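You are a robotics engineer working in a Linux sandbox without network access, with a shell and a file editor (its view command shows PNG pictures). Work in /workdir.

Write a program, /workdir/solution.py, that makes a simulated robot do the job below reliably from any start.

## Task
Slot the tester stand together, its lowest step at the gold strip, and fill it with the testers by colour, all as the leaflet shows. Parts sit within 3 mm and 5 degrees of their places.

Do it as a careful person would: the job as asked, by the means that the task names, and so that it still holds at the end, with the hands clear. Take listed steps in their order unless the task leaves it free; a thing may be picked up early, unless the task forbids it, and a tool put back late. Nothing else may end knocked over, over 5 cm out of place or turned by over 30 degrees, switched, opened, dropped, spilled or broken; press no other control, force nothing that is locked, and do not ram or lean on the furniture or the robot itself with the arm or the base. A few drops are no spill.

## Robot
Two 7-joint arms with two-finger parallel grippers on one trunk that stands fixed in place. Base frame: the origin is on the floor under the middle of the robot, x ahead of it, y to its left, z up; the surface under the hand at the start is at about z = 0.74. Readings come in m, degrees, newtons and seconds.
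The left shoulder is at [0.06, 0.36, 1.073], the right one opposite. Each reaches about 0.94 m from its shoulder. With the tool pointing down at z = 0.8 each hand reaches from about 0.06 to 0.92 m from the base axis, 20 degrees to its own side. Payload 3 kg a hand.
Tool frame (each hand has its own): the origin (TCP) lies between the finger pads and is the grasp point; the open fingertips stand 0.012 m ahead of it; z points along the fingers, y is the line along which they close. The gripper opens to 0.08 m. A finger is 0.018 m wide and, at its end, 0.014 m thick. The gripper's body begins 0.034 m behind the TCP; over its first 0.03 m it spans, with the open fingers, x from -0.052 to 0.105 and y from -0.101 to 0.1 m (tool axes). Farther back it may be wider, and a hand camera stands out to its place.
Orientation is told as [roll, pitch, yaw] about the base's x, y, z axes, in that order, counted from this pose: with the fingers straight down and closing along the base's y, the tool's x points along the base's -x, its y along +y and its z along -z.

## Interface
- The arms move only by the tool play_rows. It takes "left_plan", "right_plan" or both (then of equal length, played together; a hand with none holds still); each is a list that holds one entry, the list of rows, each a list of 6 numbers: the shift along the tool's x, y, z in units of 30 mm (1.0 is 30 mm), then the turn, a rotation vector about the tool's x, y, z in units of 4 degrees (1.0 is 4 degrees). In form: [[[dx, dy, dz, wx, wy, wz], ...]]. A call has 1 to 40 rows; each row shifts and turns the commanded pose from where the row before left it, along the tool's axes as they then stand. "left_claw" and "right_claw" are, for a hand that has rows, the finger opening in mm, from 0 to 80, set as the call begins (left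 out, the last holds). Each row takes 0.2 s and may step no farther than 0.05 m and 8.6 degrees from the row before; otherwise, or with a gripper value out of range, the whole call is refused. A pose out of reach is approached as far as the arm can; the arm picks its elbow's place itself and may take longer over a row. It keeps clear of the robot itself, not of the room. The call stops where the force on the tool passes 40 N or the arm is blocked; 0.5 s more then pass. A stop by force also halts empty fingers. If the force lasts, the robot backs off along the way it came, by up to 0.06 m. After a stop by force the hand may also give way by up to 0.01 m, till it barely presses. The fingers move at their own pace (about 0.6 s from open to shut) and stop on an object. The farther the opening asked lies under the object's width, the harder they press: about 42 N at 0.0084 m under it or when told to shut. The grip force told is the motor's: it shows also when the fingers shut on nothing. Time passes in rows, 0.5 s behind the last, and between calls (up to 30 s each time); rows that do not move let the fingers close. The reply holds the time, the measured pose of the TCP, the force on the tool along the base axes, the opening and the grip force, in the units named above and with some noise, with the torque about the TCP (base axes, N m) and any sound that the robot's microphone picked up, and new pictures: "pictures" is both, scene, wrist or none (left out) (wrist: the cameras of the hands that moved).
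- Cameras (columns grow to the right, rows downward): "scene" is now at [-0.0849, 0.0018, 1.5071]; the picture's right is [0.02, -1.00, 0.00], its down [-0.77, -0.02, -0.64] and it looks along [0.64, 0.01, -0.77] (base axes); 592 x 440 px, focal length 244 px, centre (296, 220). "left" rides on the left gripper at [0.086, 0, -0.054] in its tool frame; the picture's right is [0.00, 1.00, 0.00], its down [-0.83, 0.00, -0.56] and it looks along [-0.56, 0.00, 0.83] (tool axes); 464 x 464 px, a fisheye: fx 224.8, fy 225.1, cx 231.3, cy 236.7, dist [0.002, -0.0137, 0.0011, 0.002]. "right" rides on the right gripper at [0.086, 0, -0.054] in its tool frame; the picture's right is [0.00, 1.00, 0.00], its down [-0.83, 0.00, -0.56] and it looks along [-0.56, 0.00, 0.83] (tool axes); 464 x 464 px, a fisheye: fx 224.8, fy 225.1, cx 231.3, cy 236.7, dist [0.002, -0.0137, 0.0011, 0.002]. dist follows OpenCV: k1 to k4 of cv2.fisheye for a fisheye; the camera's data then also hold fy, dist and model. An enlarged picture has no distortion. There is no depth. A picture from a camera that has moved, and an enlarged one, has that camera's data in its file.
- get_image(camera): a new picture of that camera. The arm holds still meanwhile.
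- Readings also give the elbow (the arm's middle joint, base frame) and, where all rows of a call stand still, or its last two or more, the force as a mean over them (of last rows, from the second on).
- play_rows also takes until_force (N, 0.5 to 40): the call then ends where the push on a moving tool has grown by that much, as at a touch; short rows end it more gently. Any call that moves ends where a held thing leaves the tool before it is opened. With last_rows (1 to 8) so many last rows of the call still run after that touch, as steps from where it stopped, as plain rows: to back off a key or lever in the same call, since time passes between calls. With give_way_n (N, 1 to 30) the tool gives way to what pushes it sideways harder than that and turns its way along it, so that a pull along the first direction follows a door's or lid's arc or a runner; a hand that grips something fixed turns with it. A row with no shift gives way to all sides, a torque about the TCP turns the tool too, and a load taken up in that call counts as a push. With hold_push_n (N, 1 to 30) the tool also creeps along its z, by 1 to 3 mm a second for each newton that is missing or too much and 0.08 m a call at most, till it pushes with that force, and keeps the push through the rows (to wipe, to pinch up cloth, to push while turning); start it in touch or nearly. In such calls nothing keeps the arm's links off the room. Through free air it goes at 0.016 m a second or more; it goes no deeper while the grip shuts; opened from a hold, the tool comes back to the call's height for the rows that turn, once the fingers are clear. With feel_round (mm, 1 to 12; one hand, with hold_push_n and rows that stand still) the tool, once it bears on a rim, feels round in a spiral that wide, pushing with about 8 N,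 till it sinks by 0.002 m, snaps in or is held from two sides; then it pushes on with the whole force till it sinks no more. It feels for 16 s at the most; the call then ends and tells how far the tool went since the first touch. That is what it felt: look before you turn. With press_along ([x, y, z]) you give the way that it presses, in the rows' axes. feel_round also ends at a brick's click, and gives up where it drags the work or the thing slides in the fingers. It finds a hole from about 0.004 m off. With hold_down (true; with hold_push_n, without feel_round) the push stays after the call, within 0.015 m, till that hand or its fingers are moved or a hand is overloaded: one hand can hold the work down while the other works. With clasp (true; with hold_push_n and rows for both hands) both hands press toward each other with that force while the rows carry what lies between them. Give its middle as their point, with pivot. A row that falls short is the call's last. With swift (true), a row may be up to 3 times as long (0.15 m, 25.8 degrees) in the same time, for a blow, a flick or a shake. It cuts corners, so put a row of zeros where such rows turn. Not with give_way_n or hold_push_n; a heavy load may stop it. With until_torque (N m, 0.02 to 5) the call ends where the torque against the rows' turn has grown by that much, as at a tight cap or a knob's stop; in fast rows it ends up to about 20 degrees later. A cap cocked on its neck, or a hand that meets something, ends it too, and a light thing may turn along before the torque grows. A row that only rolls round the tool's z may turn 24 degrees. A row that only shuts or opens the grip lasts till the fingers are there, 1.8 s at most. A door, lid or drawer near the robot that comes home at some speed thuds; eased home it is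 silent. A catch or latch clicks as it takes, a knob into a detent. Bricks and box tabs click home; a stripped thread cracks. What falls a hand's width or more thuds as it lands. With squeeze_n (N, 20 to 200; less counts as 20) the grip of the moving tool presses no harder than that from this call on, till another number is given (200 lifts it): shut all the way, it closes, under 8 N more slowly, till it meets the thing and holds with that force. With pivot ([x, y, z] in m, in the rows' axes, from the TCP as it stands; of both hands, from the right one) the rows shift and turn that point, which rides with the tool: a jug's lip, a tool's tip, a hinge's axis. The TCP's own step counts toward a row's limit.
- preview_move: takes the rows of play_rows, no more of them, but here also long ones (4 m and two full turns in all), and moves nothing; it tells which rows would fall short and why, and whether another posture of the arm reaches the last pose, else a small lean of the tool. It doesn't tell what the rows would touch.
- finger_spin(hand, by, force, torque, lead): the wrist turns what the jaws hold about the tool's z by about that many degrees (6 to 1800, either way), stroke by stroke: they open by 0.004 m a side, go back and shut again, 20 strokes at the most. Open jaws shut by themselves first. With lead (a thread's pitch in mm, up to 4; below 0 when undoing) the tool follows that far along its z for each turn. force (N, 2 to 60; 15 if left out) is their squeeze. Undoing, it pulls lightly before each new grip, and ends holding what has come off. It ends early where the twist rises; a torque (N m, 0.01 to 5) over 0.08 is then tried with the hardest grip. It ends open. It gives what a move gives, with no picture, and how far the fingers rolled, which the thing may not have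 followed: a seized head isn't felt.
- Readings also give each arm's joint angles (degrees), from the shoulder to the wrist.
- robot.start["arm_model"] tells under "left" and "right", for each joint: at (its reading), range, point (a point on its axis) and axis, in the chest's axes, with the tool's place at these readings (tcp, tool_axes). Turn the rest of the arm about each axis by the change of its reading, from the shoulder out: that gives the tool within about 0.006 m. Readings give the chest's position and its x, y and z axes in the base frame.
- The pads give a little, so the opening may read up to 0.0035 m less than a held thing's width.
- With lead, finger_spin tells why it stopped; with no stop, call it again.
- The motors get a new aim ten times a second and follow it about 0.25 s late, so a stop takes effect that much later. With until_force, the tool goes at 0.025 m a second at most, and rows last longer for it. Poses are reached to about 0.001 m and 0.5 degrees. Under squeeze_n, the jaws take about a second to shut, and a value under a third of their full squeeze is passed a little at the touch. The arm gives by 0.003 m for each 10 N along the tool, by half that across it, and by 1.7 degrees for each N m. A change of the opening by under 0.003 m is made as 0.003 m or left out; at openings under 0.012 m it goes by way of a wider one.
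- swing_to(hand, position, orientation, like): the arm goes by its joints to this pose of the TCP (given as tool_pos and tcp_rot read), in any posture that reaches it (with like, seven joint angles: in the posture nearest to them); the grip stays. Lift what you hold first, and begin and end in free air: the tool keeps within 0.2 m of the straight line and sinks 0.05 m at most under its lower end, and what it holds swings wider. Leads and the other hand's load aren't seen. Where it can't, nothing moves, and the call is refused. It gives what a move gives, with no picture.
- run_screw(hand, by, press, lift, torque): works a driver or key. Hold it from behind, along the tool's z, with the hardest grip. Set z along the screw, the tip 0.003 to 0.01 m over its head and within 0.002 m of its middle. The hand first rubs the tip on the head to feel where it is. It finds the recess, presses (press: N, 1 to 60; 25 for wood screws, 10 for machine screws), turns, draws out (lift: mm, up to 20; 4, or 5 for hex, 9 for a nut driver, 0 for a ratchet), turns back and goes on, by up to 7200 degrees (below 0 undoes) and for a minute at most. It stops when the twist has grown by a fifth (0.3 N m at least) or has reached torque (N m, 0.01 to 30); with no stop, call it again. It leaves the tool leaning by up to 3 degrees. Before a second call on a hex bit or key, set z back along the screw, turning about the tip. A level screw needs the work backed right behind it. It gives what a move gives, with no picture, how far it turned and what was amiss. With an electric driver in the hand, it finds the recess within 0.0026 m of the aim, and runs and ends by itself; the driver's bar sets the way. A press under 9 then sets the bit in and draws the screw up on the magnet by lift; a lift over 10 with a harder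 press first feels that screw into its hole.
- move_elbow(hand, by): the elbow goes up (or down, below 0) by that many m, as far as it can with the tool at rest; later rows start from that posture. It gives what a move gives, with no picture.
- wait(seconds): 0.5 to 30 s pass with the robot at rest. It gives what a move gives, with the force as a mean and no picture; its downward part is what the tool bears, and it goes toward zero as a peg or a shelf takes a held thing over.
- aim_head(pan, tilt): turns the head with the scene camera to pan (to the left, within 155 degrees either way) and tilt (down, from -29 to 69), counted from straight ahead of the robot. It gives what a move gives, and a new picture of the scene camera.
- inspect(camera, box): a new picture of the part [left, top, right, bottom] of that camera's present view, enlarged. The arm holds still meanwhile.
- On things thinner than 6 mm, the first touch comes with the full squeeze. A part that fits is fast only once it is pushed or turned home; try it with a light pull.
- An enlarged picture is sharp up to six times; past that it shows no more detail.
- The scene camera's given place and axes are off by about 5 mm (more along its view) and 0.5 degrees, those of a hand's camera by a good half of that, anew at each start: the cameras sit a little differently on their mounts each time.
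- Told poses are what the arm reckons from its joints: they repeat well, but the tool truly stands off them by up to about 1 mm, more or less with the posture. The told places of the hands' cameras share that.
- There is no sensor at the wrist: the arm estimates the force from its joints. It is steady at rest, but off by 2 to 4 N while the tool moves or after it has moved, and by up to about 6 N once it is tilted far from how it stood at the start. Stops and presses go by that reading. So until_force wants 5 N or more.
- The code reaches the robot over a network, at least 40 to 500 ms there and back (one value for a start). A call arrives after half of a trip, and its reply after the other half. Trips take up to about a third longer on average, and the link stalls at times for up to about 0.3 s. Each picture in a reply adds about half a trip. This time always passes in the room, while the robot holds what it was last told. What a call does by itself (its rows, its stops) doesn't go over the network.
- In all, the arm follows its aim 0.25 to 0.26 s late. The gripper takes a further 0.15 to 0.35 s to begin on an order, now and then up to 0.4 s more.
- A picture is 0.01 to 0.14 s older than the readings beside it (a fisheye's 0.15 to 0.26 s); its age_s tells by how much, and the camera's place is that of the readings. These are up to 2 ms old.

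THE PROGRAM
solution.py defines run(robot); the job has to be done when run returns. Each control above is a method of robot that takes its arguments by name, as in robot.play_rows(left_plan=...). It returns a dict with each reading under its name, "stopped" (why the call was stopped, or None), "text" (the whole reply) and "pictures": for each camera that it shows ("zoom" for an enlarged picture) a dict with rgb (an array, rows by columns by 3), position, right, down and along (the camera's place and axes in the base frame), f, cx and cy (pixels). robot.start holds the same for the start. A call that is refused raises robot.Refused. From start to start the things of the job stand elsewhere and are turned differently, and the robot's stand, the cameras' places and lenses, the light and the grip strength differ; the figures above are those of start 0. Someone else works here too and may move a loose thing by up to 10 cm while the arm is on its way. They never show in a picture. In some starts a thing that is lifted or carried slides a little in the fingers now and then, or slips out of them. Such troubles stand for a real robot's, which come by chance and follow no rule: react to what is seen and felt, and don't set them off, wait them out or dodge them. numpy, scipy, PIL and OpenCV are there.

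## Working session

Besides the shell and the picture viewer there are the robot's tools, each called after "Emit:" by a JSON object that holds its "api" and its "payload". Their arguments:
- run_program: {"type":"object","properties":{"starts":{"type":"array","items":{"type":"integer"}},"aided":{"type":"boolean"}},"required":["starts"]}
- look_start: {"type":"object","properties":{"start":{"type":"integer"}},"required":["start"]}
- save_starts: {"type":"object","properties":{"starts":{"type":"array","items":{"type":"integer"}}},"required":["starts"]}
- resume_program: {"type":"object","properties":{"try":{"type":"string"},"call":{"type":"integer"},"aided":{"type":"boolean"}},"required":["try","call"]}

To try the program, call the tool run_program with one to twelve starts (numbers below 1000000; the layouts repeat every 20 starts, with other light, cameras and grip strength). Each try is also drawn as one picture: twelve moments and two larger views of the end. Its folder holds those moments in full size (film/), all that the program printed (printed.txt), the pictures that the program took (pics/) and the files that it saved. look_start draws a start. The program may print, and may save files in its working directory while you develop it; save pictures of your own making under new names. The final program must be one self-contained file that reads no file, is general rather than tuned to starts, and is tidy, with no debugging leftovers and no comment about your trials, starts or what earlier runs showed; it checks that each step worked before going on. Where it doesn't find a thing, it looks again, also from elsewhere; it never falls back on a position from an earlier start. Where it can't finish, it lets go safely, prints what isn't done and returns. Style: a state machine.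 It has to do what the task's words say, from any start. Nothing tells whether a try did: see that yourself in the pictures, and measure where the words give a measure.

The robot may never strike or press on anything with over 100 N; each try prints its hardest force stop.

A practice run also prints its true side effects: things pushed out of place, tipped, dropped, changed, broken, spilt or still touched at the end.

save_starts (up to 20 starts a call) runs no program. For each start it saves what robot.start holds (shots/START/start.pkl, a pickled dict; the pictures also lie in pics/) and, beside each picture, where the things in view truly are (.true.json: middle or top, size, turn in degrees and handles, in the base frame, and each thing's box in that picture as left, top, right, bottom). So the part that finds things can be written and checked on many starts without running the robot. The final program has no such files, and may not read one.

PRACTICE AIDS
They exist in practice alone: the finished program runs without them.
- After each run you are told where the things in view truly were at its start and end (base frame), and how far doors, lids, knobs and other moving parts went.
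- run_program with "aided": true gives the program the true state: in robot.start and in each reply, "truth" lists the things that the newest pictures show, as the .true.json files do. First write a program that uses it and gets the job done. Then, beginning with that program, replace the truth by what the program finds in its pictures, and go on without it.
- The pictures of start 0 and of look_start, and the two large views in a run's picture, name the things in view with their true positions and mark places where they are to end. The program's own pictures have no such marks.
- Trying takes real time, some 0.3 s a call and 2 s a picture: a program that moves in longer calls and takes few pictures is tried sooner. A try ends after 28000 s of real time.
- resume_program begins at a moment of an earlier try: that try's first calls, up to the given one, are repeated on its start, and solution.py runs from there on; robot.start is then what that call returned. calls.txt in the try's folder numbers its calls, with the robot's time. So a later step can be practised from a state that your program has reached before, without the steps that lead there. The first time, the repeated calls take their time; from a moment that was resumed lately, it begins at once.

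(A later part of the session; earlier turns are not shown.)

```bash
cd /workdir; cat src/50_world.py
```

```text
# ---------------------------------------------------------------------------------------------------
# The things of the job, and where they are
# ---------------------------------------------------------------------------------------------------

# The leaflet's steps from the top one down, each from left to right as seen from the gold strip.
LEAFLET_ROWS = (
    ("spray", SPRAY, BOTTLE_POCKETS, ("pink", "purple", "teal", "black")),
    ("dropper", DROPPER, BOTTLE_POCKETS, ("brown", "red", "orange", "blue")),
    ("pot", POT, POT_POCKETS, ("white", "yellow", "green")),
)
TESTER_MATERIALS = {"black": "black sign", "brown": "brown walnut"}
POCKET_FLOOR = 4
SEATED_WITHIN = 5.5  # the most that any point of a seated thing may seem to stand too high
UPRIGHT_WITHIN = 7   # and the most that it may seem to lean
MOST_FAILURES = 12   # for one thing


@dataclass
class Grip:
    tool: np.ndarray  # the tool's pose in the thing's frame
    width: float      # the gap between the fingers when they hold it
    opening: float    # the gap while they go round it
    cost: float = 0.0
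    lying: bool = False  # whether it is for a thing on its side

    @property
    def release(self):
        return self.width + (6 if self.lying else 8)

    def squared(self, local):
        """A thing's pose in the fingers, set midway between the pads and square to them."""
        return nudge(change_of(local @ self.tool) * (1, 0, 1, 0, 1, 0)) @ inverse(self.tool)


@dataclass(eq=False)
class Thing:
    name: str
    shape: Shape
    looks: Looks = None
    grips: list = ()
    turns: tuple = (0,)       # turns about its upright axis that leave it the same
    seat: np.ndarray = None   # its place on the plinth
    depth: float = 0.0        # how far it slides down into that place
    bite: float = 0.0         # the last stretch of that, over which it can no longer catch
    supports: tuple = ()      # the things that take it there
    entry: tuple = ()         # poses, counted from the seat, by which it goes in
    parent: object = None     # the plinth, the rack or the arm that bears it; None on the table
    local: np.ndarray = None  # its pose on the parent; None while it is not found
    fallen: Looks = None      # how a tester shows on its side
    grip: Grip = None         # how the fingers hold it
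    grasped: np.ndarray = None  # its pose in the fingers when they shut, or after it last slid in them
    lost_at: np.ndarray = None  # its last pose before it went missing
    failures: int = 0         # steps with it that went wrong
    bad_plans: tuple = ()     # the plans of those steps
    catches: int = 0          # times that it caught on its way in

    @property
    def pose(self):
        return self.local if self.parent is None else self.parent.pose @ self.local

    @property
    def is_round(self):
        return isinstance(self.shape, Turned)

    @property
    def is_lying(self):
        """Whether it is on its side; a cheek that leans on something has to be taken in the same way."""
        return tilt_of(self.pose) > (10 if self.shape is CHEEK else 45)

    @property
    def upright_grips(self):
        return [grip for grip in self.grips if not grip.lying]

    def picks(self, grip):
        """The tool's poses for a grip, one for each of the thing's turns."""
        return [self.pose @ turn(z=yaw) @ grip.tool for yaw in self.turns]

    def set(self, pose, parent=None):
        self.parent, self.local = parent, pose if parent is None else inverse(parent.pose) @ pose

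    def hold(self, arm, grip, pose):
        self.parent, self.grip = arm, grip
        self.local = self.grasped = grip.squared(inverse(arm.pose) @ pose)

    def forget(self):
        self.lost_at = self.pose
        self.parent = self.local = None

    def height_over(self, pose, goal):
        """How far the thing at pose stands over the goal, at its worst point."""
        points = np.zeros((1, 3)) if self.is_round else self.shape.skin
        return float((apply(pose, points) - apply(goal, points))[:, 2].max())

    def is_seated_at(self, pose):
        """Whether a thing that was put in its seat stands right at the measured pose."""
        return self.height_over(pose, self.pose) < SEATED_WITHIN and tilt_of(pose) < UPRIGHT_WITHIN


def corner_first(along, height, tilt):
    """A cheek tipped over the front corner of its tenon."""
    return shift(along - 80, 0, height - 14) @ turn(y=-tilt) @ shift(80, 0, 14)


def cheek_grips():
    """By its faces from above; on its side, aslant by the edges of its post."""
    grips = [Grip(tool_pose((along, 0, height), yaw, lean), 9, 26, cost) for along, height, yaw, lean, cost in (
        (31, 64, 0, 20, 0), (24, 70, 0, 11, 0.5), (24, 76, 0, 20, 1.2), (24, 76, 0, 30, 1.4), (24, 76, 180, -24, 1.6))]
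    for height, side, way, lean in product((107, 126), (1, -1), (1, -1), (25, 45)):
        tool = shift(87, 0, height) @ turn(x=-side * 90) @ tool_pose((0, 0, 11.6), way * side * 90, way * lean)
        grips.append(Grip(tool, 30, 44, lean / 200, lying=True))
    return grips


def brace_grips():
    """By its faces from above; on its side, by its edges."""
    grips = [Grip(tool_pose((-50, 0, 30), 0, lean), 6, 24, abs(lean) / 50) for lean in (0, 12, -10)]
    by_edges = [shift(-70, side * 10.2, 20) @ turn(x=-side * 90) @ DOWN for side in (1, -1)]
    return grips + [Grip(tool, 40, 54, lying=True) for tool in by_edges]


def make_parts(plinth):
    """The stand's parts, in the order in which they go on."""
    # The corner dips into the slot and slides up to its end; then the rest of the tenon is sure to fit.
    entry = (corner_first(4, 20, 4), corner_first(4, 8, 4), corner_first(-1.2, 8, 4), corner_first(-1.2, 7, 0))
    cheeks = tuple(Thing(f"{side} cheek", CHEEK, grips=cheek_grips(), seat=shift(x, 5) @ turn(z=90),
                         depth=14, bite=10, supports=(plinth,), entry=entry)
                   for side, x in (("left", -CHEEK_X), ("right", CHEEK_X)))
    brace = Thing("cross brace", BRACE, grips=brace_grips(), turns=(0, 180), seat=shift(0, 10, 12),
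                  depth=40, bite=16, supports=cheeks)
    sign = Thing("header sign", SIGN, grips=[Grip(tool_pose((-55, 0, 89), 0, 20), 6, 24)], turns=(0, 180),
                 seat=shift(0, 92, 99), depth=36, bite=10, supports=cheeks)
    shelves = []
    for name, (middle, height) in zip(("pot shelf", "middle shelf", "top shelf"), STEPS):
        shape, webs = (POT_SHELF, (-32, 32)) if name == "pot shelf" else (BOTTLE_SHELF, (0, -50, 50))
        grips = [Grip(tool_pose((x, 0, 17.2), 90), 26.5, 35, abs(x) / 100) for x in webs]
        shelves.append(Thing(name, shape, shelf_looks(shape), grips, turns=(0, 180), seat=shift(0, middle + 5, height),
                             depth=12, bite=8, supports=cheeks))
    return [*cheeks, brace, *shelves, sign]


def tester_grips(shape):
    """By the cap from above; on its side, aslant by the cap, or straight down by its body, foot or cap."""
    (height, width), slants = ((31, 39.5), (36, 48)) if shape is POT else ((71, 18.5), (45, 55))
    grips = [Grip(tool_pose((x, 0, height), 0, lean), width, width + 13, cost)
             for x, lean, cost in ((0, 20, 0), (0, 28, 0.2), (0, 10, 0.25), (0, 0, 0.5), (-5, 45, 1.6), (0, -35, 1.6))]
    cap, body = (-3, 0, height + 3 * (shape is POT)), 2 * shape.radius - 0.5
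    grips += [Grip(tool_pose(cap, 0, lean), width, width + 13, lying=True) for lean in slants]
    places = [(19, body, 0)] if shape is POT else [(36, body, 0), (11, body, 0.6), (66, width, 0.6)]
    grips += [Grip(turn(z=roll) @ tool_pose((-5, 0, place), 0, 90) @ turn(z=way), size, size + 11, cost, lying=True)
              for (place, size, cost), way, roll in product(places, (0, 180), (0, 7.5))]
    if shape is POT:
        grips += [Grip(tool_pose((0, 0, 20.5), 0, 90) @ turn(z=roll), 40.5, 54, 0.3, lying=True) for roll in (90, -90)]
    return grips


def make_testers(shelves):
    """The testers, in the order in which they go in."""
    testers = []
    for (kind, shape, pockets, colours), shelf in zip(LEAFLET_ROWS, shelves[::-1]):
        for x, colour in zip(pockets, colours):
            materials = TESTER_MATERIALS.get(colour, colour)
            testers.append(Thing(f"{colour} {kind}", shape, tester_looks(shape, materials), tester_grips(shape),
                                 turns=tuple(range(0, 360, 15)), seat=shelf.seat @ shift(x, 0, POCKET_FLOOR),
                                 depth=12 - POCKET_FLOOR, supports=(shelf,), fallen=lying_looks(shape, materials)))
    return testers


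class World:
    """What is known of the table, kept up to date from the pictures."""

    def __init__(self):
        self.plinth = Thing("plinth", PLINTH, PLINTH_LOOKS)
        self.rack = Thing("rack", RACK, RACK_LOOKS)
        self.leaflet = Thing("leaflet", LEAFLET, LEAFLET_LOOKS)
        self.parts = make_parts(self.plinth)
        self.cheeks, self.brace, self.shelves, self.sign = self.parts[:2], self.parts[2], self.parts[3:6], self.parts[6]
        self.racked = [*self.cheeks, self.brace, self.sign]
        self.testers = make_testers(self.shelves)
        self.things = [self.plinth, self.rack, self.leaflet] + self.parts + self.testers
        self.table = None  # the outline of the table's top

    def children(self, parent):
        return [thing for thing in self.things if thing.parent is parent and thing.local is not None]

    def missing(self):
        return [thing for thing in self.things if thing.local is None]

    def unseated(self):
        return [thing for thing in self.parts + self.testers if thing.parent is not self.plinth]

    def waiting(self):
        """What is still to be seated, in order; a tester that was given up doesn't hold up the others."""
        return [thing for thing in self.unseated() if not (thing.is_round and thing.failures >= MOST_FAILURES)]

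    def sought(self):
        """The thing that has to be found before the work goes on, or None: the next one, or one that was dropped."""
        waiting = self.waiting()
        return next((thing for thing in waiting if thing.local is None and (thing is waiting[0] or thing.grip)), None)

    def held(self):
        return [thing for thing in self.things if isinstance(thing.parent, Arm)]

    def note_losses(self):
        for thing in self.held():
            if thing.parent.is_empty:
                thing.forget()

    def frame_of(self, root):
        """The root with the flat parts that it bears."""
        return [root] + [child for child in self.children(root) if not child.is_round]

    def loose_testers(self):
        return [thing for thing in self.children(None) if thing.is_round]

    def solids(self, without=()):
        return [solid for thing in self.things if thing.local is not None and thing not in without
                for solid in moved(thing.shape.solids, thing.pose)]

    def on_table(self, points, margin):
        return all(cv2.pointPolygonTest(self.table, (float(x), float(y)), True) > margin for x, y, *_ in points)

    def area_round(self, pose, reach):
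        return overlap(self.table, rectangle(-reach, reach, -reach, reach) + pose[:2, 3])

    def fit_group(self, members, root, views, prior, jumps=2):
        """Measure the pose of root by the edges of members, which are root itself or things that it bears."""
        shape = Shape()
        for member in members:
            shape.add(member.shape, inverse(root.pose) @ member.pose)
        level = inverse(root.pose) @ shift(*root.pose[:3, 3]) @ turn(z=yaw_of(root.pose))
        return fit_pose(shape, views, root.pose, prior, self.solids(members), level, jumps)

    def measure(self, thing, views, within=5.0):
        """Measure a thing that stands on the table, with all that it bears."""
        if thing.is_round:
            return fit_pose(thing.shape, views, thing.pose, (within, within, 0, 0, 0, 0), self.solids([thing]))
        prior = (within, within, 0, 0, 0, 1 + within / 5)
        return self.fit_group(self.frame_of(thing), thing, views, prior, jumps=2 + (within > 10))

    def align(self, view):
        """Set a far camera right against the stand, for one picture."""
        fit = self.fit_group(self.frame_of(self.plinth), self.plinth, [view], (3, 3, 3, 0.1, 0.1, 0.2))
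        if fit.quality > 0.5:
            view.pose = self.plinth.pose @ inverse(fit.pose) @ view.pose
        return view

    def measure_seat(self, thing, seat, view):
        """Where a thing's seat is, judged by the parts that take it."""
        members = thing.supports if thing.is_round else self.frame_of(self.plinth)
        fit = self.fit_group(members, self.plinth, [view], (1.2, 1.2, 1.2, 0, 0, 0.3), jumps=1)
        return (fit.pose if fit.quality > 0.4 else self.plinth.pose) @ seat

    def measure_hold(self, thing, views):
        """Measure how a thing sits in the fingers; tells whether the pictures show it there."""
        arm, blockers, best = thing.parent, self.solids([thing]), None
        if arm.is_empty:
            return False
        start, pivot = arm.pose @ thing.grasped, inverse(thing.grasped)
        for drop, slide, twist in ((0, 1.2, 0.5), (6, 5, 2), (18, 5, 2), (6, 10, 14)):
            prior = (slide, 1, slide, 0.5, twist, 0.5)
            fit = fit_pose(thing.shape, views, raised(start, -drop), prior, blockers, pivot)
            if best is None or fit.beats(best):
                best = fit
            if best.quality > 0.85:
                break
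        thing.set(best.pose, arm)
        square = thing.grip.squared(thing.local)
        if best.quality > 0.5 and (distance(best.pose, start) > 3 or angle_between(best.pose, start) > 1.5):
            thing.grasped = square
        if len(views) > 1:  # how it lies across the fingers is for the hand's own camera to tell
            across = (0, 0.8, 0, 0.2, 0, 0.2)
            fit = fit_pose(thing.shape, views[:1], arm.pose @ square, across, blockers, inverse(square), jumps=1)
            thing.set(fit.pose, arm)
        return best.quality > 0.3

    def measure_seated(self, thing, views, seat):
        """Measure a thing that should be in its seat, but may be perched on it or lean out of it."""
        blockers, half = self.solids([thing]), thing.depth / 2
        fit = fit_pose(thing.shape, views, seat, (1.5, 1.5, 3, 1, 1, 1), blockers)
        others = []
        if fit.quality < 0.85:
            others += [fit_pose(thing.shape, views, raised(seat, half), (3, 3, half, 2, 3, 1), blockers, jumps=3)]
        if fit.quality < 0.6 and thing.is_round:
            leaning = [raised(seat, half) @ turn(*lean) for lean in circle(20, 8)]
            others += [fit_pose(thing.shape, views, start, (2, 2, 2, 5, 5, 0), blockers, jumps=3) for start in leaning]
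        other = max(others, key=lambda other: other.quality, default=fit)
        return other if other.beats(fit) else fit

    def note_perched(self, things, view):
        """Count seated things as loose again where they show lifted out of their seats; tells whether any does."""
        for thing in things:
            fit = self.measure_seated(thing, [view], thing.pose)
            if fit.quality > 0.55 and not thing.is_seated_at(fit.pose):
                thing.set(fit.pose)
        return any(thing.parent is not self.plinth for thing in things)

    def find(self, thing, views, near=None, upright=False):
        """Look for a thing on the table, or on its part near a pose; tells whether it was found."""
        if thing in self.racked:
            return thing.local is not None
        area = self.table if near is None else self.area_round(near, 150)
        blockers = self.solids([thing] + self.children(thing))
        found = thing.looks.find(views, blockers, area)
        if thing.fallen and not upright and (not found or found[0][0] < 0.6):
            found += [(0.85 * merit, pose) for merit, pose in thing.fallen.find(views, blockers, area)]
        if thing in self.shelves:
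            found = [(merit, pose) for merit, pose in found if shelf_kind(views, pose) is thing.shape]
        merit, pose = max(found, key=lambda item: item[0], default=(0, None))
        if merit < 0.3:
            return False
        thing.set(pose)
        if thing is self.rack:
            for part, (_, slot) in zip(self.racked, RACK_SLOTS):
                if part.local is None:
                    part.parent, part.local = thing, slot
        return True

    def landings(self, thing):
        """Where to look for a thing that left the fingers, before the whole table is searched."""
        if thing.grip is None:
            return []
        return [thing.lost_at] + [self.rack.pose, self.plinth.pose] * (thing in self.racked)

    def find_dropped(self, thing, views, near):
        """Look for a thing near a pose, and at its seat; tells whether it was found."""
        blockers, area, seat = self.solids([thing]), self.area_round(near, 250), self.plinth.pose @ thing.seat
        if thing.is_round and (self.find(thing, views, near) or distance(near, seat) > 150):
            return thing.local is not None
        fits, strays = [self.measure_seated(thing, views, seat)], []
        if thing in self.racked:  # back in its slot, toppled beside it, or standing or lying flat elsewhere
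            slot = self.rack.pose @ RACK_SLOTS[self.racked.index(thing)][1]
            starts = [slot @ shift(along, 0, abs(along) / 2) @ turn(y=-along / 4) for along in (0, -15, 15)]
            fits += [fit_pose(thing.shape, views, start, (8, 2, 4, 3, 3, 1), blockers, jumps=3) for start in starts]
            starts = [pose for looks in board_looks(thing.shape, "sign black" if thing is self.sign else "wood")
                      for _, pose in looks.find(views, blockers, area)[:1]]
            strays = [fit_pose(thing.shape, views, start, (8, 2, 4, 3, 3, 1), blockers, jumps=3) for start in starts]
            strays += fit_toppled(thing.shape, views, slot, blockers)
        if thing in self.shelves:  # on the table, or askew on another shelf or on the stand
            starts = [pose for level in (0, 10, 25, 45, 70, 95, 115)
                      for _, pose in shelf_looks(thing.shape, level).find(views, blockers, area)[:2]]
            askew = [fit_pose(thing.shape, views, start, (8, 8, 6, 10, 4, 3), blockers, jumps=3) for start in starts]
            strays = [fit for fit in askew if fit.quality > 0.55]
        fits += [fit for fit in strays if not thing.shape.overlaps(fit.pose, blockers)]
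        fit = max(fits, key=lambda fit: fit.quality * min(fit.count, 300))
        if fit.quality > 0.45:
            on_rack = clearance(apply(fit.pose, thing.shape.skin), moved(RACK.solids, self.rack.pose)) < 3
            thing.set(fit.pose, self.rack if on_rack else None)
        return fit.quality > 0.45

    def track(self, thing, view, least_shown=0.0):
        """Follow a thing that stands on the table in a new picture; tells whether the picture shows it."""
        fit = self.measure(thing, [view])
        if fit.count < 25 or fit.shown < least_shown:
            return False
        standing_tester = thing.is_round and thing.pose[2, 3] < TABLE_Z + 10
        may_lie = standing_tester and thing.lost_at is not None and fit.quality < 0.8  # end-on, a pot seems to stand
        if may_lie or thing.is_round and thing.is_lying:
            return self.find(thing, [view], near=thing.pose)
        if distance(fit.pose, thing.pose) > 3 and not thing.is_round:  # one edge may have been taken for another
            unmoved = self.measure(thing, [view], within=1)
            fit = fit if fit.beats(unmoved) else unmoved
        if fit.quality < 0.6 and not thing.is_round:
            wide = self.measure(thing, [view], within=16)
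            fit = wide if wide.beats(fit) else fit
        mistaken = standing_tester and thing.looks.score([view], fit.pose, self.solids([thing])) < 0.25  # by its colour
        if fit.quality > 0.5 and not mistaken:
            thing.set(fit.pose)
            return True
        if thing in (self.plinth, self.rack):
            return self.find_loaded(thing, [view], fit)
        if thing in self.racked:
            return fit.quality > 0.4
        return self.find(thing, [view], near=thing.pose, upright=fit.quality > 0.5)

    def find_loaded(self, thing, views, here):
        """Look for the plinth or the rack, with what it bears, all round its last place; here is its fit there."""
        former, fits = thing.pose, []
        by_colour = thing.looks.find(views, self.solids([thing] + self.children(thing)), self.table)
        around = [shift(*offset) @ former for offset in np.r_[circle(40, 6), circle(80, 12)]]
        for start in around + [pose for _, pose in by_colour]:
            thing.set(start)
            fits.append(self.measure(thing, views, within=20))
        fit = max(fits, key=lambda fit: fit.quality ** 3 * fit.count)
        fit = fit if fit.quality > 0.55 and fit.beats(here) else here
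        thing.set(fit.pose if fit.quality > 0.4 else former)
        return fit.quality > 0.4

    def track_around(self, point, view, target):
        """Follow the target and what stands near the point; tells whether the picture shows the target."""
        shown = self.track(target, view)
        for thing in self.children(None):
            if thing not in (target, self.leaflet) and np.linalg.norm(thing.pose[:2, 3] - point[:2]) < 200:
                self.track(thing, view, least_shown=0.7 if thing.is_round else 0.3)
        return shown
```

```bash
cd /workdir; cat src/25_finding.py; cat src/00_head.py
```

```text
# ---------------------------------------------------------------------------------------------------
# Finding things, by colour first
# ---------------------------------------------------------------------------------------------------

CELL = 4.0


@dataclass
class Looks:
    """How a thing shows on the table: patches of (materials, weight, points) that count for or against it."""
    shape: Shape
    rest: np.ndarray  # the shape's pose over its spot on the table
    yaws: range
    patches: list
    least_quality: float = 0.0  # of the edges' fit

    def __post_init__(self):
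        self.patches = [(names.split(), weight, np.array(points, float)) for names, weight, points in self.patches]

    def matches(self, view, area, count):
        """The spots within the area, a convex outline, where the patches suit a picture best."""
        rim = int(max(np.hypot(*points[:, :2].T).max() for _, _, points in self.patches) / CELL) + 2
        xs, ys = (np.arange(low - rim * CELL, high + rim * CELL, CELL) for low, high in zip(area.min(0), area.max(0)))
        rows, columns = len(xs) - 2 * rim, len(ys) - 2 * rim
        scores = np.zeros((len(self.yaws), rows, columns), np.float32)
        for materials, weight, points in self.patches:
            for z in np.unique(points[:, 2]):
                pixels = view.pixels(grid(xs, ys, [TABLE_Z + z])).reshape(len(xs), len(ys), 2)
                layer = sample(view.share(materials), pixels) * np.float32(weight / len(points))
                for score, yaw in zip(scores, self.yaws):
                    for i, j in (apply(turn(z=yaw), points[points[:, 2] == z])[:, :2] / CELL).round().astype(int) + rim:
                        score += layer[i:i + rows, j:j + columns]
        outline = ((area - area.min(0))[:, ::-1] / CELL).astype(np.int32)
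        inside = cv2.fillConvexPoly(np.zeros_like(scores[0]), outline, 1)
        best, best_yaw = scores.max(0) * inside, scores.argmax(0)
        for _ in range(count):
            i, j = np.unravel_index(best.argmax(), best.shape)
            if best[i, j] > 0.2:
                yield shift(xs[i + rim], ys[j + rim], TABLE_Z) @ turn(z=self.yaws[best_yaw[i, j]])
            cv2.circle(best, (int(j), int(i)), int(30 / CELL), -1, -1)

    def score(self, views, spot, blockers):
        """How well the patches suit all the pictures, leaving out what is hidden."""
        total = 0.0
        for materials, weight, points in self.patches:
            points = apply(spot, points)
            shares = [sample(view.share(materials), view.pixels(points)[None])[0] for view in views]
            shares = np.concatenate([share[view.shows(points, blockers)] for share, view in zip(shares, views)])
            total += weight * shares.sum() / max(len(shares), 0.5 * len(points))
        return total

    def find(self, views, blockers, area):
        """All likely places, the best first, as (merit, pose); none of them overlaps a blocker."""
        count = 10 if isinstance(self.shape, Turned) else 3
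        spots, found = [spot for view in views for spot in self.matches(view, area, count)], []
        scored = sorted(((self.score(views, spot, blockers), spot) for spot in spots), key=lambda item: -item[0])
        for score, spot in scored:
            known = any(distance(spot @ self.rest, pose) < 20 for _, pose in found)
            if score > 0.25 and not known and not self.shape.overlaps(spot @ self.rest, blockers):
                prior = (5, 5, 0, 0, 0, 2.5 * (len(self.yaws) > 1))
                fit = fit_pose(self.shape, views, spot @ self.rest, prior, blockers, pivot=inverse(self.rest))
                if fit.quality > self.least_quality:
                    found.append((score * fit.quality * min(1, 0.4 + fit.shown), fit.pose))
        return sorted(found, key=lambda item: -item[0])


def border(x, y, z):
    points = slab(-x, x, -y, y, z)
    return points[(np.abs(points[:, :2]) > (x - 1, y - 1)).any(1)]


def rings(radius, heights, count=6):
    return [(*point, z) for z in heights for point in circle(radius, count)]


def shelf_looks(shape, level=0):
    """A shelf that lies so high over the table."""
    rails = np.r_[slab(-120, 120, -22, -22, 12, 16), slab(-120, 120, 22, 22, 12, 16), slab(-100, 100, 0, 0, 12)]
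    patches = [("wood yellow", 1, rails + (0, 0, level)), ("wood yellow", -0.7, border(134, 36, 12 + level))]
    return Looks(shape, shift(z=level), range(-90, 90, 4), patches)


def tester_looks(shape, materials):
    if shape is POT:
        inside, around = rings(13, (20, 40)) + rings(5, (40,)), rings(34, (20, 40), 10)
    else:
        inside, around = rings(7, (8, 48)) + rings(2, (76, 83)), rings(27, (8, 48, 83), 8)
    return Looks(shape, np.eye(4), range(1), [(materials, 1.2, inside), (materials, -1, around)], 0.44)


def lying_looks(shape, materials):
    """A tester on its side, its top toward +x. A label may hide the colour of its lower half."""
    radius, half = shape.radius, shape.height / 2
    if shape is POT:
        top, body = grid([10, 14, 18], [-10, 0, 10], [radius]), grid([-16, -8], [-10, 0, 10], [radius])
    else:
        top, body = grid([31, 35, 39], [-2, 2], [radius]), grid([-39, 3], [-7, 0, 7], [radius])
    around = np.r_[grid([-half, 0, half], [-radius - 14, radius + 14], [radius]),
                   grid([-half - 14, half + 14], [0], [radius])]
    patches = [(materials, 0.6, top), (materials + " white" * (shape is POT), 0.6, body), (materials, -1, around)]
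    return Looks(shape, shift(-half, 0, radius) @ turn(y=90), range(0, 360, 8), patches, 0.48)


def board_looks(shape, materials):
    """A board that has fallen on the table, the rack or the plinth: on its lower edge, or flat on either face."""
    rim = shape.samples[np.abs(shape.samples[:, 3, 1]) > 0.9][::7]
    outline, outward = rim[:, 0] * (1, 0, 1), rim[:, 2]
    top = outline[outward[:, 2] > 0.9]
    upright = [(1.2, top), (-0.35, top + (0, 10, 0)), (-0.35, top - (0, 10, 0))]
    flat = [(1, outline - 6 * outward), (-0.8, outline + 8 * outward)]
    for level in (0, 20, 26):
        for roll, patches, step in ((0, upright, 2), (90, flat, 4), (-90, flat, 4)):
            rest = shift(z=level - apply(turn(x=roll), shape.skin)[:, 2].min()) @ turn(x=roll)
            yield Looks(shape, rest, range(0, 360, step),
                        [(materials, weight, apply(rest, points).round(1)) for weight, points in patches])


def loaded_rack():
    shape = Shape().add(RACK, np.eye(4))
    for part, slot in RACK_SLOTS:
        shape.add(part, slot)
    return shape


PLINTH_LOOKS = Looks(PLINTH, shift(z=26), range(-180, 180, 5), [
    ("walnut brown", 0.7, slab(-125, 125, -85, 102, 26, 30)), ("walnut brown", -0.6, border(150, 127, 26)),
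    ("yellow wood orange", 0.4, slab(-80, 80, -105, -105, 26))])
RACK_LOOKS = Looks(loaded_rack(), shift(z=20), range(-180, 180, 5), [
    ("sign black", 0.6, grid(range(-115, 116, 23), [-75], [35, 60, 108])),
    ("rack wood walnut", 0.5, slab(-125, 125, -50, 85, 20, 30)), ("table shade", -0.5, border(127, 87, 20)),
    ("sign black", -0.6, grid([-140, 140], [-75], [35, 60, 108]))])
LEAFLET_LOOKS = Looks(LEAFLET, np.eye(4), range(-30, 31, 5), [
    ("white grey", 0.6, apply(LEAFLET_FACE, np.r_[grid([0], range(-200, 201, 25), [8]),
                                                  grid([0], [-205, 205], [30, 60, 90])])),
    ("white grey", -0.6, slab(-14, -14, -200, 200, 0)), ("table shade", 0.2, grid([-10, 10, 30], [-235, 235], [0])),
    ("table shade", -1, apply(LEAFLET_FACE, grid([0], range(-200, 201, 40), [30, 90]))),
    ("walnut brown wood rack sign", 0.5, apply(LEAFLET_FACE, grid([0], range(-180, -39, 20), [45, 60, 75])))])


def fit_toppled(shape, views, slot, blockers):
    """The best fits of a board that has come down on the rack by its slot, and has fallen over to either side."""
    foot = shift(z=shape.skin[:, 2].min())
    starts = [raised(slot @ foot, 16) @ turn(x=roll) @ inverse(foot) for roll in range(-90, 91, 9)]
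    rough = [fit_pose(shape, views, start, (8, 8, 6, 4, 2, 2), blockers, foot, jumps=3) for start in starts]
    return [fit_pose(shape, views, fit.pose, (3, 3, 3, 2, 2, 2), blockers)
            for fit in sorted(rough, key=lambda fit: -fit.quality)[:4]]


def shelf_kind(views, pose):
    """The shelf whose pockets suit the pictures best."""
    def quality(pockets, radius):
        rims = Shape()
        for x in pockets:
            rims.rim(circle(radius, 32, (x, 0)), 12)
        return fit_pose(rims, views, pose, (1, 1, 0, 0, 0, 0), jumps=0).quality

    return POT_SHELF if quality(POT_POCKETS, 21) > quality(BOTTLE_POCKETS, 14.85) else BOTTLE_SHELF


def table_outline(view):
    """The convex outline of the table's top; seen at two levels, so that its side faces are left out."""
    xs, ys = np.arange(100, 1100, CELL), np.arange(-850, 850, CELL)
    levels = [grid(xs, ys, [z]).reshape(len(xs), len(ys), 3) for z in (TABLE_Z, TABLE_Z - 30)]
    outlines = []
    for points in levels:
        blue = sample(view.share(["table", "shade"]), view.pixels(points)) > 0.6
        wide = cv2.morphologyEx(blue.astype(np.uint8), cv2.MORPH_OPEN, np.ones((9, 9), np.uint8))
        outlines.append(cv2.convexHull(points[wide > 0][:, :2].astype(np.float32)))
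    return overlap(*outlines)


def overlap(outline, other):
    """The outline of what two convex outlines have in common."""
    corners = cv2.intersectConvexConvex(np.float32(outline), np.float32(other))[1]
    return np.float32(outline) if corners is None else corners[:, 0]
"""Slot the tester stand together and fill it with the testers, as its leaflet shows.

The job runs as a state machine (class Job). Things are found by their colours and then measured by
fitting their edges in the pictures; each one is measured again in the fingers and in its seat.
Lengths are in millimetres and angles in degrees; a pose is a 4 x 4 matrix in the base frame.
"""
from dataclasses import dataclass
from functools import cache, cached_property
from itertools import product

import cv2
import numpy as np
from scipy.optimize import least_squares
from scipy.spatial import cKDTree
from scipy.spatial.transform import Rotation

TABLE_Z = 740.0


# ---------------------------------------------------------------------------------------------------
# Poses
# ---------------------------------------------------------------------------------------------------

def frame(position=(0, 0, 0), axes=None):
    pose = np.eye(4)
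    pose[:3, 3] = position
    if axes is not None:
        pose[:3, :3] = axes
    return pose


def shift(x=0.0, y=0.0, z=0.0):
    return frame((x, y, z))


def turn(x=0.0, y=0.0, z=0.0):
    """A turn by a rotation vector."""
    return frame(axes=Rotation.from_rotvec([x, y, z], degrees=True).as_matrix())


def nudge(change):
    """The pose for six numbers: a shift and a rotation vector."""
    return shift(*change[:3]) @ turn(*change[3:6])


def change_of(pose):
    """The six numbers of a pose; the reverse of nudge."""
    return np.r_[pose[:3, 3], Rotation.from_matrix(pose[:3, :3]).as_rotvec(degrees=True)]


def inverse(pose):
    return np.linalg.inv(pose)


def apply(pose, points):
    return np.asarray(points, float) @ pose[:3, :3].T + pose[:3, 3]


def yaw_of(pose):
    """How far a pose is turned about the vertical, judged by its y axis."""
    return np.degrees(np.arctan2(-pose[0, 1], pose[1, 1]))


def tilt_of(pose):
    return np.degrees(np.arccos(np.clip(pose[2, 2], -1, 1)))


def raised(pose, height):
    return shift(z=height) @ pose


def distance(a, b):
    return float(np.linalg.norm(a[:3, 3] - b[:3, 3]))


def angle_between(a, b):
    return float(np.linalg.norm(change_of(inverse(a) @ b)[3:]))


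def unit(vectors):
    vectors = np.asarray(vectors, float)
    return vectors / np.maximum(np.linalg.norm(vectors, axis=-1, keepdims=True), 1e-9)


def grid(*axes):
    return np.stack(np.meshgrid(*axes, indexing="ij"), -1).reshape(-1, len(axes))


def slab(x0, x1, y0, y1, z, step=22):
    return grid(*[np.linspace(a, b, int((b - a) / step) + 1) for a, b in ((x0, x1), (y0, y1))], [z])


def circle(radius, count=24, centre=(0, 0)):
    angles = np.arange(count) * 2 * np.pi / count
    return np.c_[np.cos(angles), np.sin(angles)] * radius + centre


def rectangle(x0, x1, y0, y1):
    return np.array([(x0, y0), (x1, y0), (x1, y1), (x0, y1)], float)
```

```bash
cd /workdir; cat src/60_planning.py; cat src/40_arms.py
```

```text
# ---------------------------------------------------------------------------------------------------
# Planning: which arm, which grip, which way
# ---------------------------------------------------------------------------------------------------

LEAST_ROOM = 5.0    # degrees to a joint's end
LEAST_GAP = 3.0     # between the hand and what it must not touch; less for a thing that is hard to get at
RULED_OUT = -99.0
HOOK_LEANS = (35, 24, 15)  # of the hand that draws the plinth; the more it leans, the deeper it hooks into the slot
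SEAT_TURNS = {0: 0.0, 12: 0.15, -12: 0.15, 24: 0.4, -24: 0.4}  # a tester goes in with the camera toward the gold strip


def spread(points, poses):
    return points @ poses[:, :3, :3].transpose(0, 2, 1) + poses[:, None, :3, 3]


def hook_pose(lean):
    """The leaning tool with its fingertips' edges sunk into a slot that is 10 wide and runs along y."""
    angle = np.radians(2 * lean)
    return tool_pose((5 * np.cos(angle), 0, -5 * np.sin(angle)), 0, -lean) @ shift(9, 0, -12)


@dataclass
class Plan:
    """One thing's way: the arm takes it, turned by turn, with the grip, and sets it at the goal."""
    thing: Thing
    arm: Arm
    grip: Grip
    turn: float
    goal: np.ndarray = None  # on the plinth if seating, else in the base frame
    seating: bool = False

    @property
    def pick(self):
        return self.thing.pose @ turn(z=self.turn) @ self.grip.tool

    def likeness(self, arm, grip, yaw):
        """0 for another arm, 1 for the same arm, 2 if it also takes the thing in the same way."""
        return (arm is self.arm) * (1 + (grip is self.grip and abs(yaw - self.turn) < 40))


class Planner:
    def __init__(self, world, arms):
        self.world, self.arms = world, arms

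    def room(self, arm, poses):
        """The joints' room at each pose and on the way down to it, and the postures there."""
        poses = np.array(poses)
        joints, room = arm.chain.solve(np.concatenate([poses, raised(poses, 120)]))
        return room.reshape(2, -1).min(0), joints[:len(poses)]

    def rate(self, arm, poses, opening, solids, failures=0):
        """How well the arm can work at each pose, from 0 to 2; far below 0 where it can't."""
        room, joints = self.room(arm, poses)
        merits, reached = np.full(len(room), RULED_OUT), room > LEAST_ROOM
        if reached.any():
            solids = solids + [other.chain.upper_arm for other in self.arms if other is not arm]
            skins = spread(hand_skin(opening), np.array(poses)[reached])
            gaps = np.minimum(clearance(skins, solids), arm.chain.limb_gaps(joints[reached], solids))
            across = np.maximum(-np.array(poses)[reached, 1, 3] * np.sign(arm.chain.shoulder[1]) - 80, 0)
            merit = np.minimum(room[reached], 30) / 30 + np.minimum(gaps, 15) / 15 - across / 250
            clear = (gaps > max(0, LEAST_GAP - failures / 2)) & (skins[..., 2].min(1) > TABLE_Z)
            merits[reached] = np.where(clear, merit, RULED_OUT)
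        return merits

    def seat_goals(self, thing):
        """The poses on the plinth in which a thing may be seated, with their costs."""
        if thing.is_round:
            return [(thing.seat @ turn(z=90 + yaw), cost) for yaw, cost in SEAT_TURNS.items()]
        return [(thing.seat @ turn(z=yaw), yaw / 600) for yaw in thing.turns]

    def plan(self, thing, arms, goals, seating=False, ignoring=()):
        """The best plan that brings a thing to one of the goals, or None."""
        solids = self.world.solids([thing, thing.parent, *ignoring, *self.world.held()])
        base = self.world.plinth.pose if seating else np.eye(4)
        best, best_merit = None, RULED_OUT / 2
        for arm in arms:
            for grip in [grip for grip in thing.grips if grip.lying == thing.is_lying]:
                picks = thing.picks(grip)
                takes = self.rate(arm, picks, grip.opening, solids, thing.failures)
                takes -= [angle_between(arm.aim, pick) / 500 for pick in picks]
                takes -= [sum(bad.likeness(arm, grip, yaw) for bad in thing.bad_plans) * 0.3 for yaw in thing.turns]
                puts = np.zeros(1)
                if goals and takes.max() > RULED_OUT / 2:
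                    puts = self.rate(arm, [base @ goal @ grip.tool for goal, _ in goals], grip.release, solids)
                    puts -= [cost for _, cost in goals]
                merit = takes.max() + puts.max() - grip.cost - distance(arm.aim, picks[0]) / 3000
                if merit > best_merit:
                    goal = goals[puts.argmax()][0] if goals else None
                    best, best_merit = Plan(thing, arm, grip, thing.turns[takes.argmax()], goal, seating), merit
        return best

    def plan_seating(self, thing, arms, ignoring=()):
        if thing.is_lying and not thing.is_round:  # first a cheek is stood on the table, and a brace changes hands
            return self.plan(thing, arms, self.spare_goals(thing) if thing.shape is CHEEK else [], ignoring=ignoring)
        return self.plan(thing, arms, self.seat_goals(thing), True, ignoring)

    def plan_held(self, thing, goals, seating):
        """The best way to set a thing at one of the goals as it sits in the fingers, or None."""
        arm, grip = thing.parent, thing.grip
        base = self.world.plinth.pose if seating else np.eye(4)
        poses = [base @ goal @ inverse(thing.local) for goal, _ in goals]
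        merits = self.rate(arm, poses, grip.release, self.world.solids(self.world.held())) - [cost for _, cost in goals]
        return Plan(thing, arm, grip, 0, goals[merits.argmax()][0], seating) if merits.max() > RULED_OUT / 2 else None

    def is_clear(self, plan):
        solids = self.world.solids([plan.thing, plan.thing.parent])
        return self.rate(plan.arm, [plan.pick], plan.grip.opening, solids, plan.thing.failures)[0] > RULED_OUT

    def hand_space(self, plan):
        """Points on the hand where the plan takes its thing, and where it seats it."""
        poses = [plan.pick] + ([self.world.plinth.pose @ plan.goal @ plan.grip.tool] if plan.seating else [])
        return spread(hand_skin(plan.grip.opening), np.array(poses)).reshape(-1, 3)

    def seating_room(self, thing, arm, bases):
        """The joints' room for seating a thing with the arm, at each pose of the plinth."""
        goals, grips = [goal for goal, _ in self.seat_goals(thing)], thing.upright_grips
        if thing.is_round:
            goals, grips = goals[:1], grips[:1]
        elif thing.local is not None and thing.parent not in self.arms and not thing.is_lying:
            grips = [grip for grip in grips if self.room(arm, thing.picks(grip))[0].max() > LEAST_ROOM]
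        if not grips:
            return np.full(len(bases), RULED_OUT)
        poses = [base @ goal @ grip.tool for base in bases for goal in goals for grip in grips]
        return self.room(arm, poses)[0].reshape(len(bases), -1).max(1)

    def can_seat(self, thing, arm):
        """Whether the arm can work at the thing's seat, once no loose tester is in the way."""
        world, grips = self.world, thing.upright_grips
        poses = [world.plinth.pose @ goal @ grip.tool for goal, _ in self.seat_goals(thing) for grip in grips]
        solids = world.solids([thing, *world.loose_testers(), *world.held()])
        return self.rate(arm, poses, grips[0].release, solids).max() > RULED_OUT

    def spare_spots(self, thing, keep_clear):
        """Free places on the table from where the thing can be taken again later, with their costs."""
        world = self.world
        spots = grid(np.arange(320, 720, 25), np.arange(-600, 601, 25), (0,) if thing.is_round else (0, 90))
        spots = [shift(x, y, TABLE_Z) @ turn(z=yaw) for x, y, yaw in spots]
        width = 2 if thing.is_round and thing.is_lying else 1
        skins = spread(thing.shape.skin[::6] * (width, width, 0) + (0, 0, 15), np.array(spots))
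        gaps = clearance(skins, world.solids([thing]))
        if len(keep_clear):
            gaps = np.minimum(gaps, cKDTree(keep_clear[:, :2]).query(skins[..., :2])[0].min(1))
        takers = [thing.parent] if thing is world.sign else [arm for arm in self.arms if self.can_seat(thing, arm)]
        reach = [min(distance(spot, frame(arm.chain.shoulder)) for arm in takers or self.arms) for spot in spots]
        tried = [bad.goal for bad in thing.bad_plans if bad.goal is not None and not bad.seating]
        costs = np.maximum(np.array(reach) - 700, 0) / 50 - np.minimum(gaps, 70) / 40
        costs += [np.interp(distance(spot, thing.pose), (0, 60, 800), (2, 0, 1)) for spot in spots]
        costs += [sum(2 * (distance(spot, goal) < 100) for goal in tried) for spot in spots]
        margin = 20 if thing.is_round else 70
        free = [i for i in np.argsort(costs) if gaps[i] > 22 and world.on_table(skins[i, ::4], margin)]
        return [(spots[i], costs[i]) for i in free[:40]]

    def rests(self, thing):
        """The ways in which a thing can rest on the table, with their costs."""
        yaws = (0, 90, 180, 270) if thing.is_round else (0, 180)
        rests = [(shift(z=-thing.shape.skin[:, 2].min()) @ turn(z=yaw), 0) for yaw in yaws]
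        if thing is self.world.brace:  # held by its edges, it can only be laid flat
            rests += [(shift(z=3) @ turn(z=yaw) @ turn(x=roll) @ shift(z=-20), 3) for yaw in yaws for roll in (90, -90)]
        if thing.is_round and thing.is_lying:  # one that can't be stood up yet is laid where it can
            rests += [(turn(z=yaw) @ thing.fallen.rest, 5) for yaw in range(0, 360, 45)]
        if thing.parent in self.arms:  # as a last resort, it is set down as it hangs in the fingers
            hang = frame(axes=thing.pose[:3, :3])
            rests += [(raised(hang, -apply(hang, thing.shape.skin)[:, 2].min()), 12)]
        return rests

    def spare_goals(self, thing, keep_clear=()):
        """The poses in which a thing may be set down on the table, with their costs."""
        spots, rests = self.spare_spots(thing, keep_clear), self.rests(thing)
        goals = [(spot @ rest, spot_cost + rest_cost) for spot, spot_cost in spots for rest, rest_cost in rests]
        poses = np.array([goal for goal, _ in goals]).reshape(-1, 4, 4)
        again = np.array([thing.shape is CHEEK or thing.is_round and tilt_of(pose) > 45 for pose in poses], bool)
        eases = np.zeros(len(poses))
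        if again.any():
            eases[again] = self.retaking(thing, poses[again])
        return [(goal, cost - ease) for (goal, cost), ease in zip(goals, eases)]

    def retaking(self, thing, poses):
        """How well a thing can be taken at each pose: a cheek to seat it, a lying tester to stand it up."""
        solids, merits = self.world.solids([thing, *self.world.held()]), [np.full(len(poses), -10.0)]
        seat = self.world.plinth.pose @ thing.seat
        for arm in self.arms:
            if thing.is_round:
                grips = [grip for grip in thing.grips if grip.lying][:1]
            else:
                grips = [grip for grip in thing.upright_grips if self.room(arm, [seat @ grip.tool])[0] > LEAST_ROOM]
            merits += [self.rate(arm, poses @ grip.tool, grip.opening, solids) - grip.cost for grip in grips]
        return np.max(merits, 0)

    def plinth_way(self, goal, hook=None):
        """Points that the plinth covers on its way to a pose, with the hand that draws it by the hook."""
        start, points = self.world.plinth.pose, slab(-135, 135, -112, 112, -14, 15)
        poses = [shift(*(share * (goal - start)[:3, 3])) @ start for share in np.linspace(0, 1, 8)]
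        if hook is not None:
            points = np.r_[points, apply(hook, hand_skin(80))]
        return spread(points, np.array(poses)).reshape(-1, 3)

    def workplace(self):
        """The nearest pose to which the plinth can be drawn so that all the seats are in reach; None if it is there."""
        world = self.world
        fixed = world.solids([world.plinth, *world.children(world.plinth), *world.testers])
        offsets = sorted(grid(np.arange(-300, 101, 20), np.arange(-160, 161, 20)), key=np.linalg.norm)
        bases = [shift(*offset) @ world.plinth.pose for offset in offsets]
        least = min(12.0, clearance(self.plinth_way(bases[0]), fixed) - 2)
        bases = bases[:1] + [base for base in bases[1:] if world.on_table(apply(base, border(135, 112, 0)[::5]), 5)
                             and clearance(self.plinth_way(base), fixed) > least]
        best, best_room = None, RULED_OUT
        for batch in [bases[:1]] + [bases[k:k + 25] for k in range(1, len(bases), 25)]:
            rooms = np.min([np.max([self.seating_room(thing, arm, batch) for arm in self.arms], 0)
                            for thing in world.waiting()], 0)
            for base, room in zip(batch, rooms):
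                if room > best_room + 1:
                    best, best_room = base, room
                if room > (LEAST_ROOM + 4 if base is bases[0] else LEAST_ROOM + 12):
                    return None if base is bases[0] else base
        return None if best is bases[0] else best

    def plan_drag(self, goal, arms):
        """The arm and the tool's pose on the plinth for drawing it to a pose by one of its slots, or two Nones."""
        plinth = self.world.plinth
        y = 5 + np.copysign(23, (inverse(plinth.pose) @ goal)[1, 3])  # a finger lies against the slot's leading end
        for lean, ignoring in product(HOOK_LEANS, ((), self.world.loose_testers())):
            hooks = np.array([shift(x, y) @ turn(z=yaw) @ hook_pose(lean)
                              for x in (-CHEEK_X, CHEEK_X) for yaw in (0, 180)])
            solids = self.world.solids([plinth, *ignoring])
            merits = np.array([sum(self.rate(arm, base @ hooks, 80, solids) for base in (plinth.pose, goal))
                               for arm in arms])
            arm, hook = np.unravel_index(merits.argmax(), merits.shape)
            if merits.max() > RULED_OUT / 2:
                return arms[arm], hooks[hook]
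        return None, None

    def viewpoint(self, arm, point, yaw, height):
        """A pose within reach from which the hand's camera, turned by yaw from the arm's bearing, sees the point."""
        way = np.array(point[:2]) - arm.chain.shoulder[:2]
        yaw = np.degrees(np.arctan2(way[1], way[0])) + yaw * (1 if arm.side == "right" else -1)
        spots = [point[:2] - unit(way) * back for back in range(0, 400, 20)]
        poses = [tool_pose((*spot, TABLE_Z + height), yaw, -10) @ shift(x=-25) for spot in spots]
        return poses[int(np.argmax(np.minimum(self.rate(arm, poses, 80, self.world.solids()), 1.4)))]

    def route(self, arm, goal):
        """The lowest clear way over to the goal: the pose to rise to, and for each swing its poses and last posture."""
        held = self.world.children(arm)
        loads = [apply(thing.local, thing.shape.skin) for thing in held]
        skin = np.concatenate([hand_skin(round(arm.gap))[::3], *loads])
        solids = self.world.solids(held)
        for other in self.arms:
            if other is not arm:
                solids += other.solids
        shares = np.linspace(0, 1, 25)
        best, best_gap = None, -np.inf
        for stations in self.ways(arm, goal):
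            joints = np.concatenate([a + shares[:, None] * (b - a) for (_, a), (_, b) in zip(stations, stations[1:])])
            tools = arm.chain.forward(joints)[0]
            skins = spread(skin, tools)
            gaps = np.minimum(clearance(skins, solids), skins[..., 2].min(1) - TABLE_Z)
            gaps = np.minimum(gaps, arm.chain.limb_gaps(joints, solids))
            gap = (gaps - np.interp(np.linspace(0, 1, len(gaps)), (0, 0.2, 0.8, 1), (18, 35, 35, 18))).min()
            if gap > best_gap:
                best, best_gap = (stations, joints, tools), gap
            if gap > 0:
                break
        stations, joints, tools = best
        swings = []
        for first, (end, last) in zip(range(0, len(tools), 25), stations[1:]):
            leg = tools[first:first + 25, :3, 3]
            strays = np.linalg.norm(leg - leg[0] - shares[:, None] * (leg[-1] - leg[0]), axis=1).max() > 150
            if strays or leg[:, 2].min() < min(leg[0, 2], leg[-1, 2]) - 35:
                swings.append((tools[first + 3:first + 13:3], joints[first + 12]))
                first += 12
            swings.append(([*tools[first + 3:first - first % 25 + 24:3], end], last))
        return stations[0][0], swings

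    def ways(self, arm, goal):
        """Ever higher ways to the goal, straight or by way of the arm's own side, as lists of (pose, posture)."""
        heights = np.arange(min(arm.aim[2, 3], goal[2, 3]) // 25 * 25, 1250, 25)
        columns = []
        for pose, guess in ((arm.aim, arm.joints), (goal, None)):
            poses = [raised(pose, max(0, height - pose[2, 3])) for height in heights]
            joints, room = arm.chain.solve(poses, guess)
            highest = np.maximum.accumulate(np.where(room > 2, np.arange(len(poses)), 0))
            columns.append([(poses[k], joints[k]) for k in highest])
        for height, start, end in zip(heights, *columns):
            yield [start, end]
            if height > 1050:
                hub = frame((420, 0.5 * arm.chain.shoulder[1], height), end[0][:3, :3])
                joints, room = arm.chain.solve([hub], end[1])
                if room[0] > 2:
                    yield [start, (hub, joints[0]), end]

# ---------------------------------------------------------------------------------------------------
# Driving the robot
# ---------------------------------------------------------------------------------------------------

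class Stopped(Exception):
    """A move that should have been free met something, or lost what it carried."""


class Link:
    """The robot's controls, and its latest readings."""

    def __init__(self, robot):
        self.robot, self.reply = robot, robot.start

    def call(self, control, **arguments):
        self.reply = getattr(self.robot, control)(**arguments)
        return self.reply

    def close_up(self, camera, whole, points, hand=()):
        """The part of a camera's whole view that shows the points, enlarged."""
        pixels = np.clip(whole.pixels(points), 0, whole.size)
        reply = self.robot.inspect(camera=camera, box=[int(value) for value in (*pixels.min(0), *pixels.max(0))])
        return View(reply["pictures"]["zoom"], inverse(whole.told) @ whole.pose, hand)


class Arm:
    """One arm: its readings, its moves, its camera and what it holds."""

    def __init__(self, link, side):
        start = link.robot.start
        chest = frame(np.array(start["chest position"]) * 1000, np.array(start["chest axes"]).T)
        self.link, self.side = link, side
        self.chain = Chain(start["arm_model"][side], chest)
        self.aim = self.pose
        self.camera_correction = np.eye(4)

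    def reading(self, name):
        return np.array(self.link.reply[f"{self.side}_{name}"], float)

    @property
    def pose(self):
        axes = Rotation.from_euler("xyz", self.reading("tcp_rot"), degrees=True).as_matrix()
        return frame(self.reading("tool_pos") * 1000, axes) @ DOWN

    @property
    def joints(self):
        return self.reading("joint angles")

    @property
    def gap(self):
        return float(self.reading("finger_gap")) * 1000

    @property
    def is_empty(self):
        """Whether the fingers have shut on nothing."""
        return self.gap < 2

    @property
    def solids(self):
        """The hand and the forearm."""
        limbs = [Solid(frame(middle), np.full(3, 50.0)) for middle in self.chain.limbs(self.joints[None])[0]]
        return moved(fingers(self.gap) + PALM + CAMERA_AND_WRIST, self.pose) + limbs

    def play(self, rows, opening=None, **options):
        """Play rows of changes in mm and degrees; tells whether they ran to their end."""
        if opening is not None:
            options[f"{self.side}_claw"] = float(opening)
        rows = (np.array(rows) / (30, 30, 30, 4, 4, 4)).tolist()
        return not self.link.call("play_rows", **{f"{self.side}_plan": [rows]}, **options)["stopped"]

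    def glide(self, *poses, step=45, rest=0, **options):
        """Go through the poses in straight lines; with until_force, tells whether the tool met nothing."""
        rows, here = [], self.aim
        for pose in poses:
            change = change_of(inverse(here) @ pose)
            count = int(max(np.linalg.norm(change[:3]) / step, np.linalg.norm(change[3:]) / 8)) + 1
            stations = [nudge(change * k / count) for k in range(count + 1)]
            rows += [change_of(inverse(a) @ b) for a, b in zip(stations, stations[1:])]
            here = pose
        rows += [np.zeros(6)] * rest
        through = all(self.play(rows[k:k + 40], **options) for k in range(0, len(rows), 40))
        self.note_arrival(here)
        if not through and "until_force" not in options:
            raise Stopped(self.link.reply["stopped"])
        return through

    def set_fingers(self, opening):
        """Open or shut the fingers; tells whether they got there without a stop."""
        through = self.play([np.zeros(6)], opening)
        self.aim = self.aim if through else self.pose
        return through

    def feel_for_pocket(self):
        """Push down lightly and feel round till the held thing sinks in."""
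        self.play([np.zeros(6)] * 3, hold_push_n=10, feel_round=3, press_along=(-self.aim[2, :3]).tolist())
        self.aim = self.pose

    def drag(self, way, push):
        """Press the fingertips on what they touch, and draw it along the way (x, y) in short steps."""
        goal = self.pose[:2, 3] + way
        for _ in range(int(np.linalg.norm(way) / 8) + 12):
            force, left = self.reading("contact_force")[2], goal - self.pose[:2, 3]
            if left @ unit(way) < 3:
                break
            along = unit(left) * min(np.linalg.norm(left), 8) * (force > 0.7 * push)
            step = np.r_[along, np.clip((force - push) / 3.5, -5, 2)]
            self.aim = shift(*step) @ self.aim
            if not self.play([np.r_[step @ self.aim[:3, :3] / 3, 0, 0, 0]] * 3):
                raise Stopped(self.link.reply["stopped"])
        self.glide(raised(self.pose, 3), raised(self.pose, 20), step=6)

    def swing(self, poses, joints):
        """Go by the joints to the last of the poses, in free air; through them in rows if the robot finds no way."""
        end = poses[-1]
        angles = Rotation.from_matrix((end @ inverse(DOWN))[:3, :3]).as_euler("xyz", degrees=True)
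        try:
            self.link.call("swing_to", hand=self.side, position=(end[:3, 3] / 1000).tolist(),
                           orientation=angles.tolist(), like=np.array(joints).tolist())
            self.note_arrival(end)
        except self.link.robot.Refused:
            self.glide(*poses)
        if self.link.reply["stopped"] or distance(self.pose, end) > 10:
            raise Stopped(self.link.reply["stopped"])

    def note_arrival(self, pose):
        """Rows go on from the pose last commanded, unless the tool was kept from it."""
        miss = change_of(inverse(pose) @ self.pose)
        self.aim = pose if np.linalg.norm(miss[:3]) < 1.5 and np.linalg.norm(miss[3:]) < 0.8 else self.pose

    def look(self, *poses, **options):
        """Go through the poses, come to rest and take a picture."""
        self.glide(*poses, rest=2, pictures="wrist", **options)
        return View(self.link.reply["pictures"][self.side], self.camera_correction,
                    moved(fingers(self.gap) + PALM, self.pose))
```

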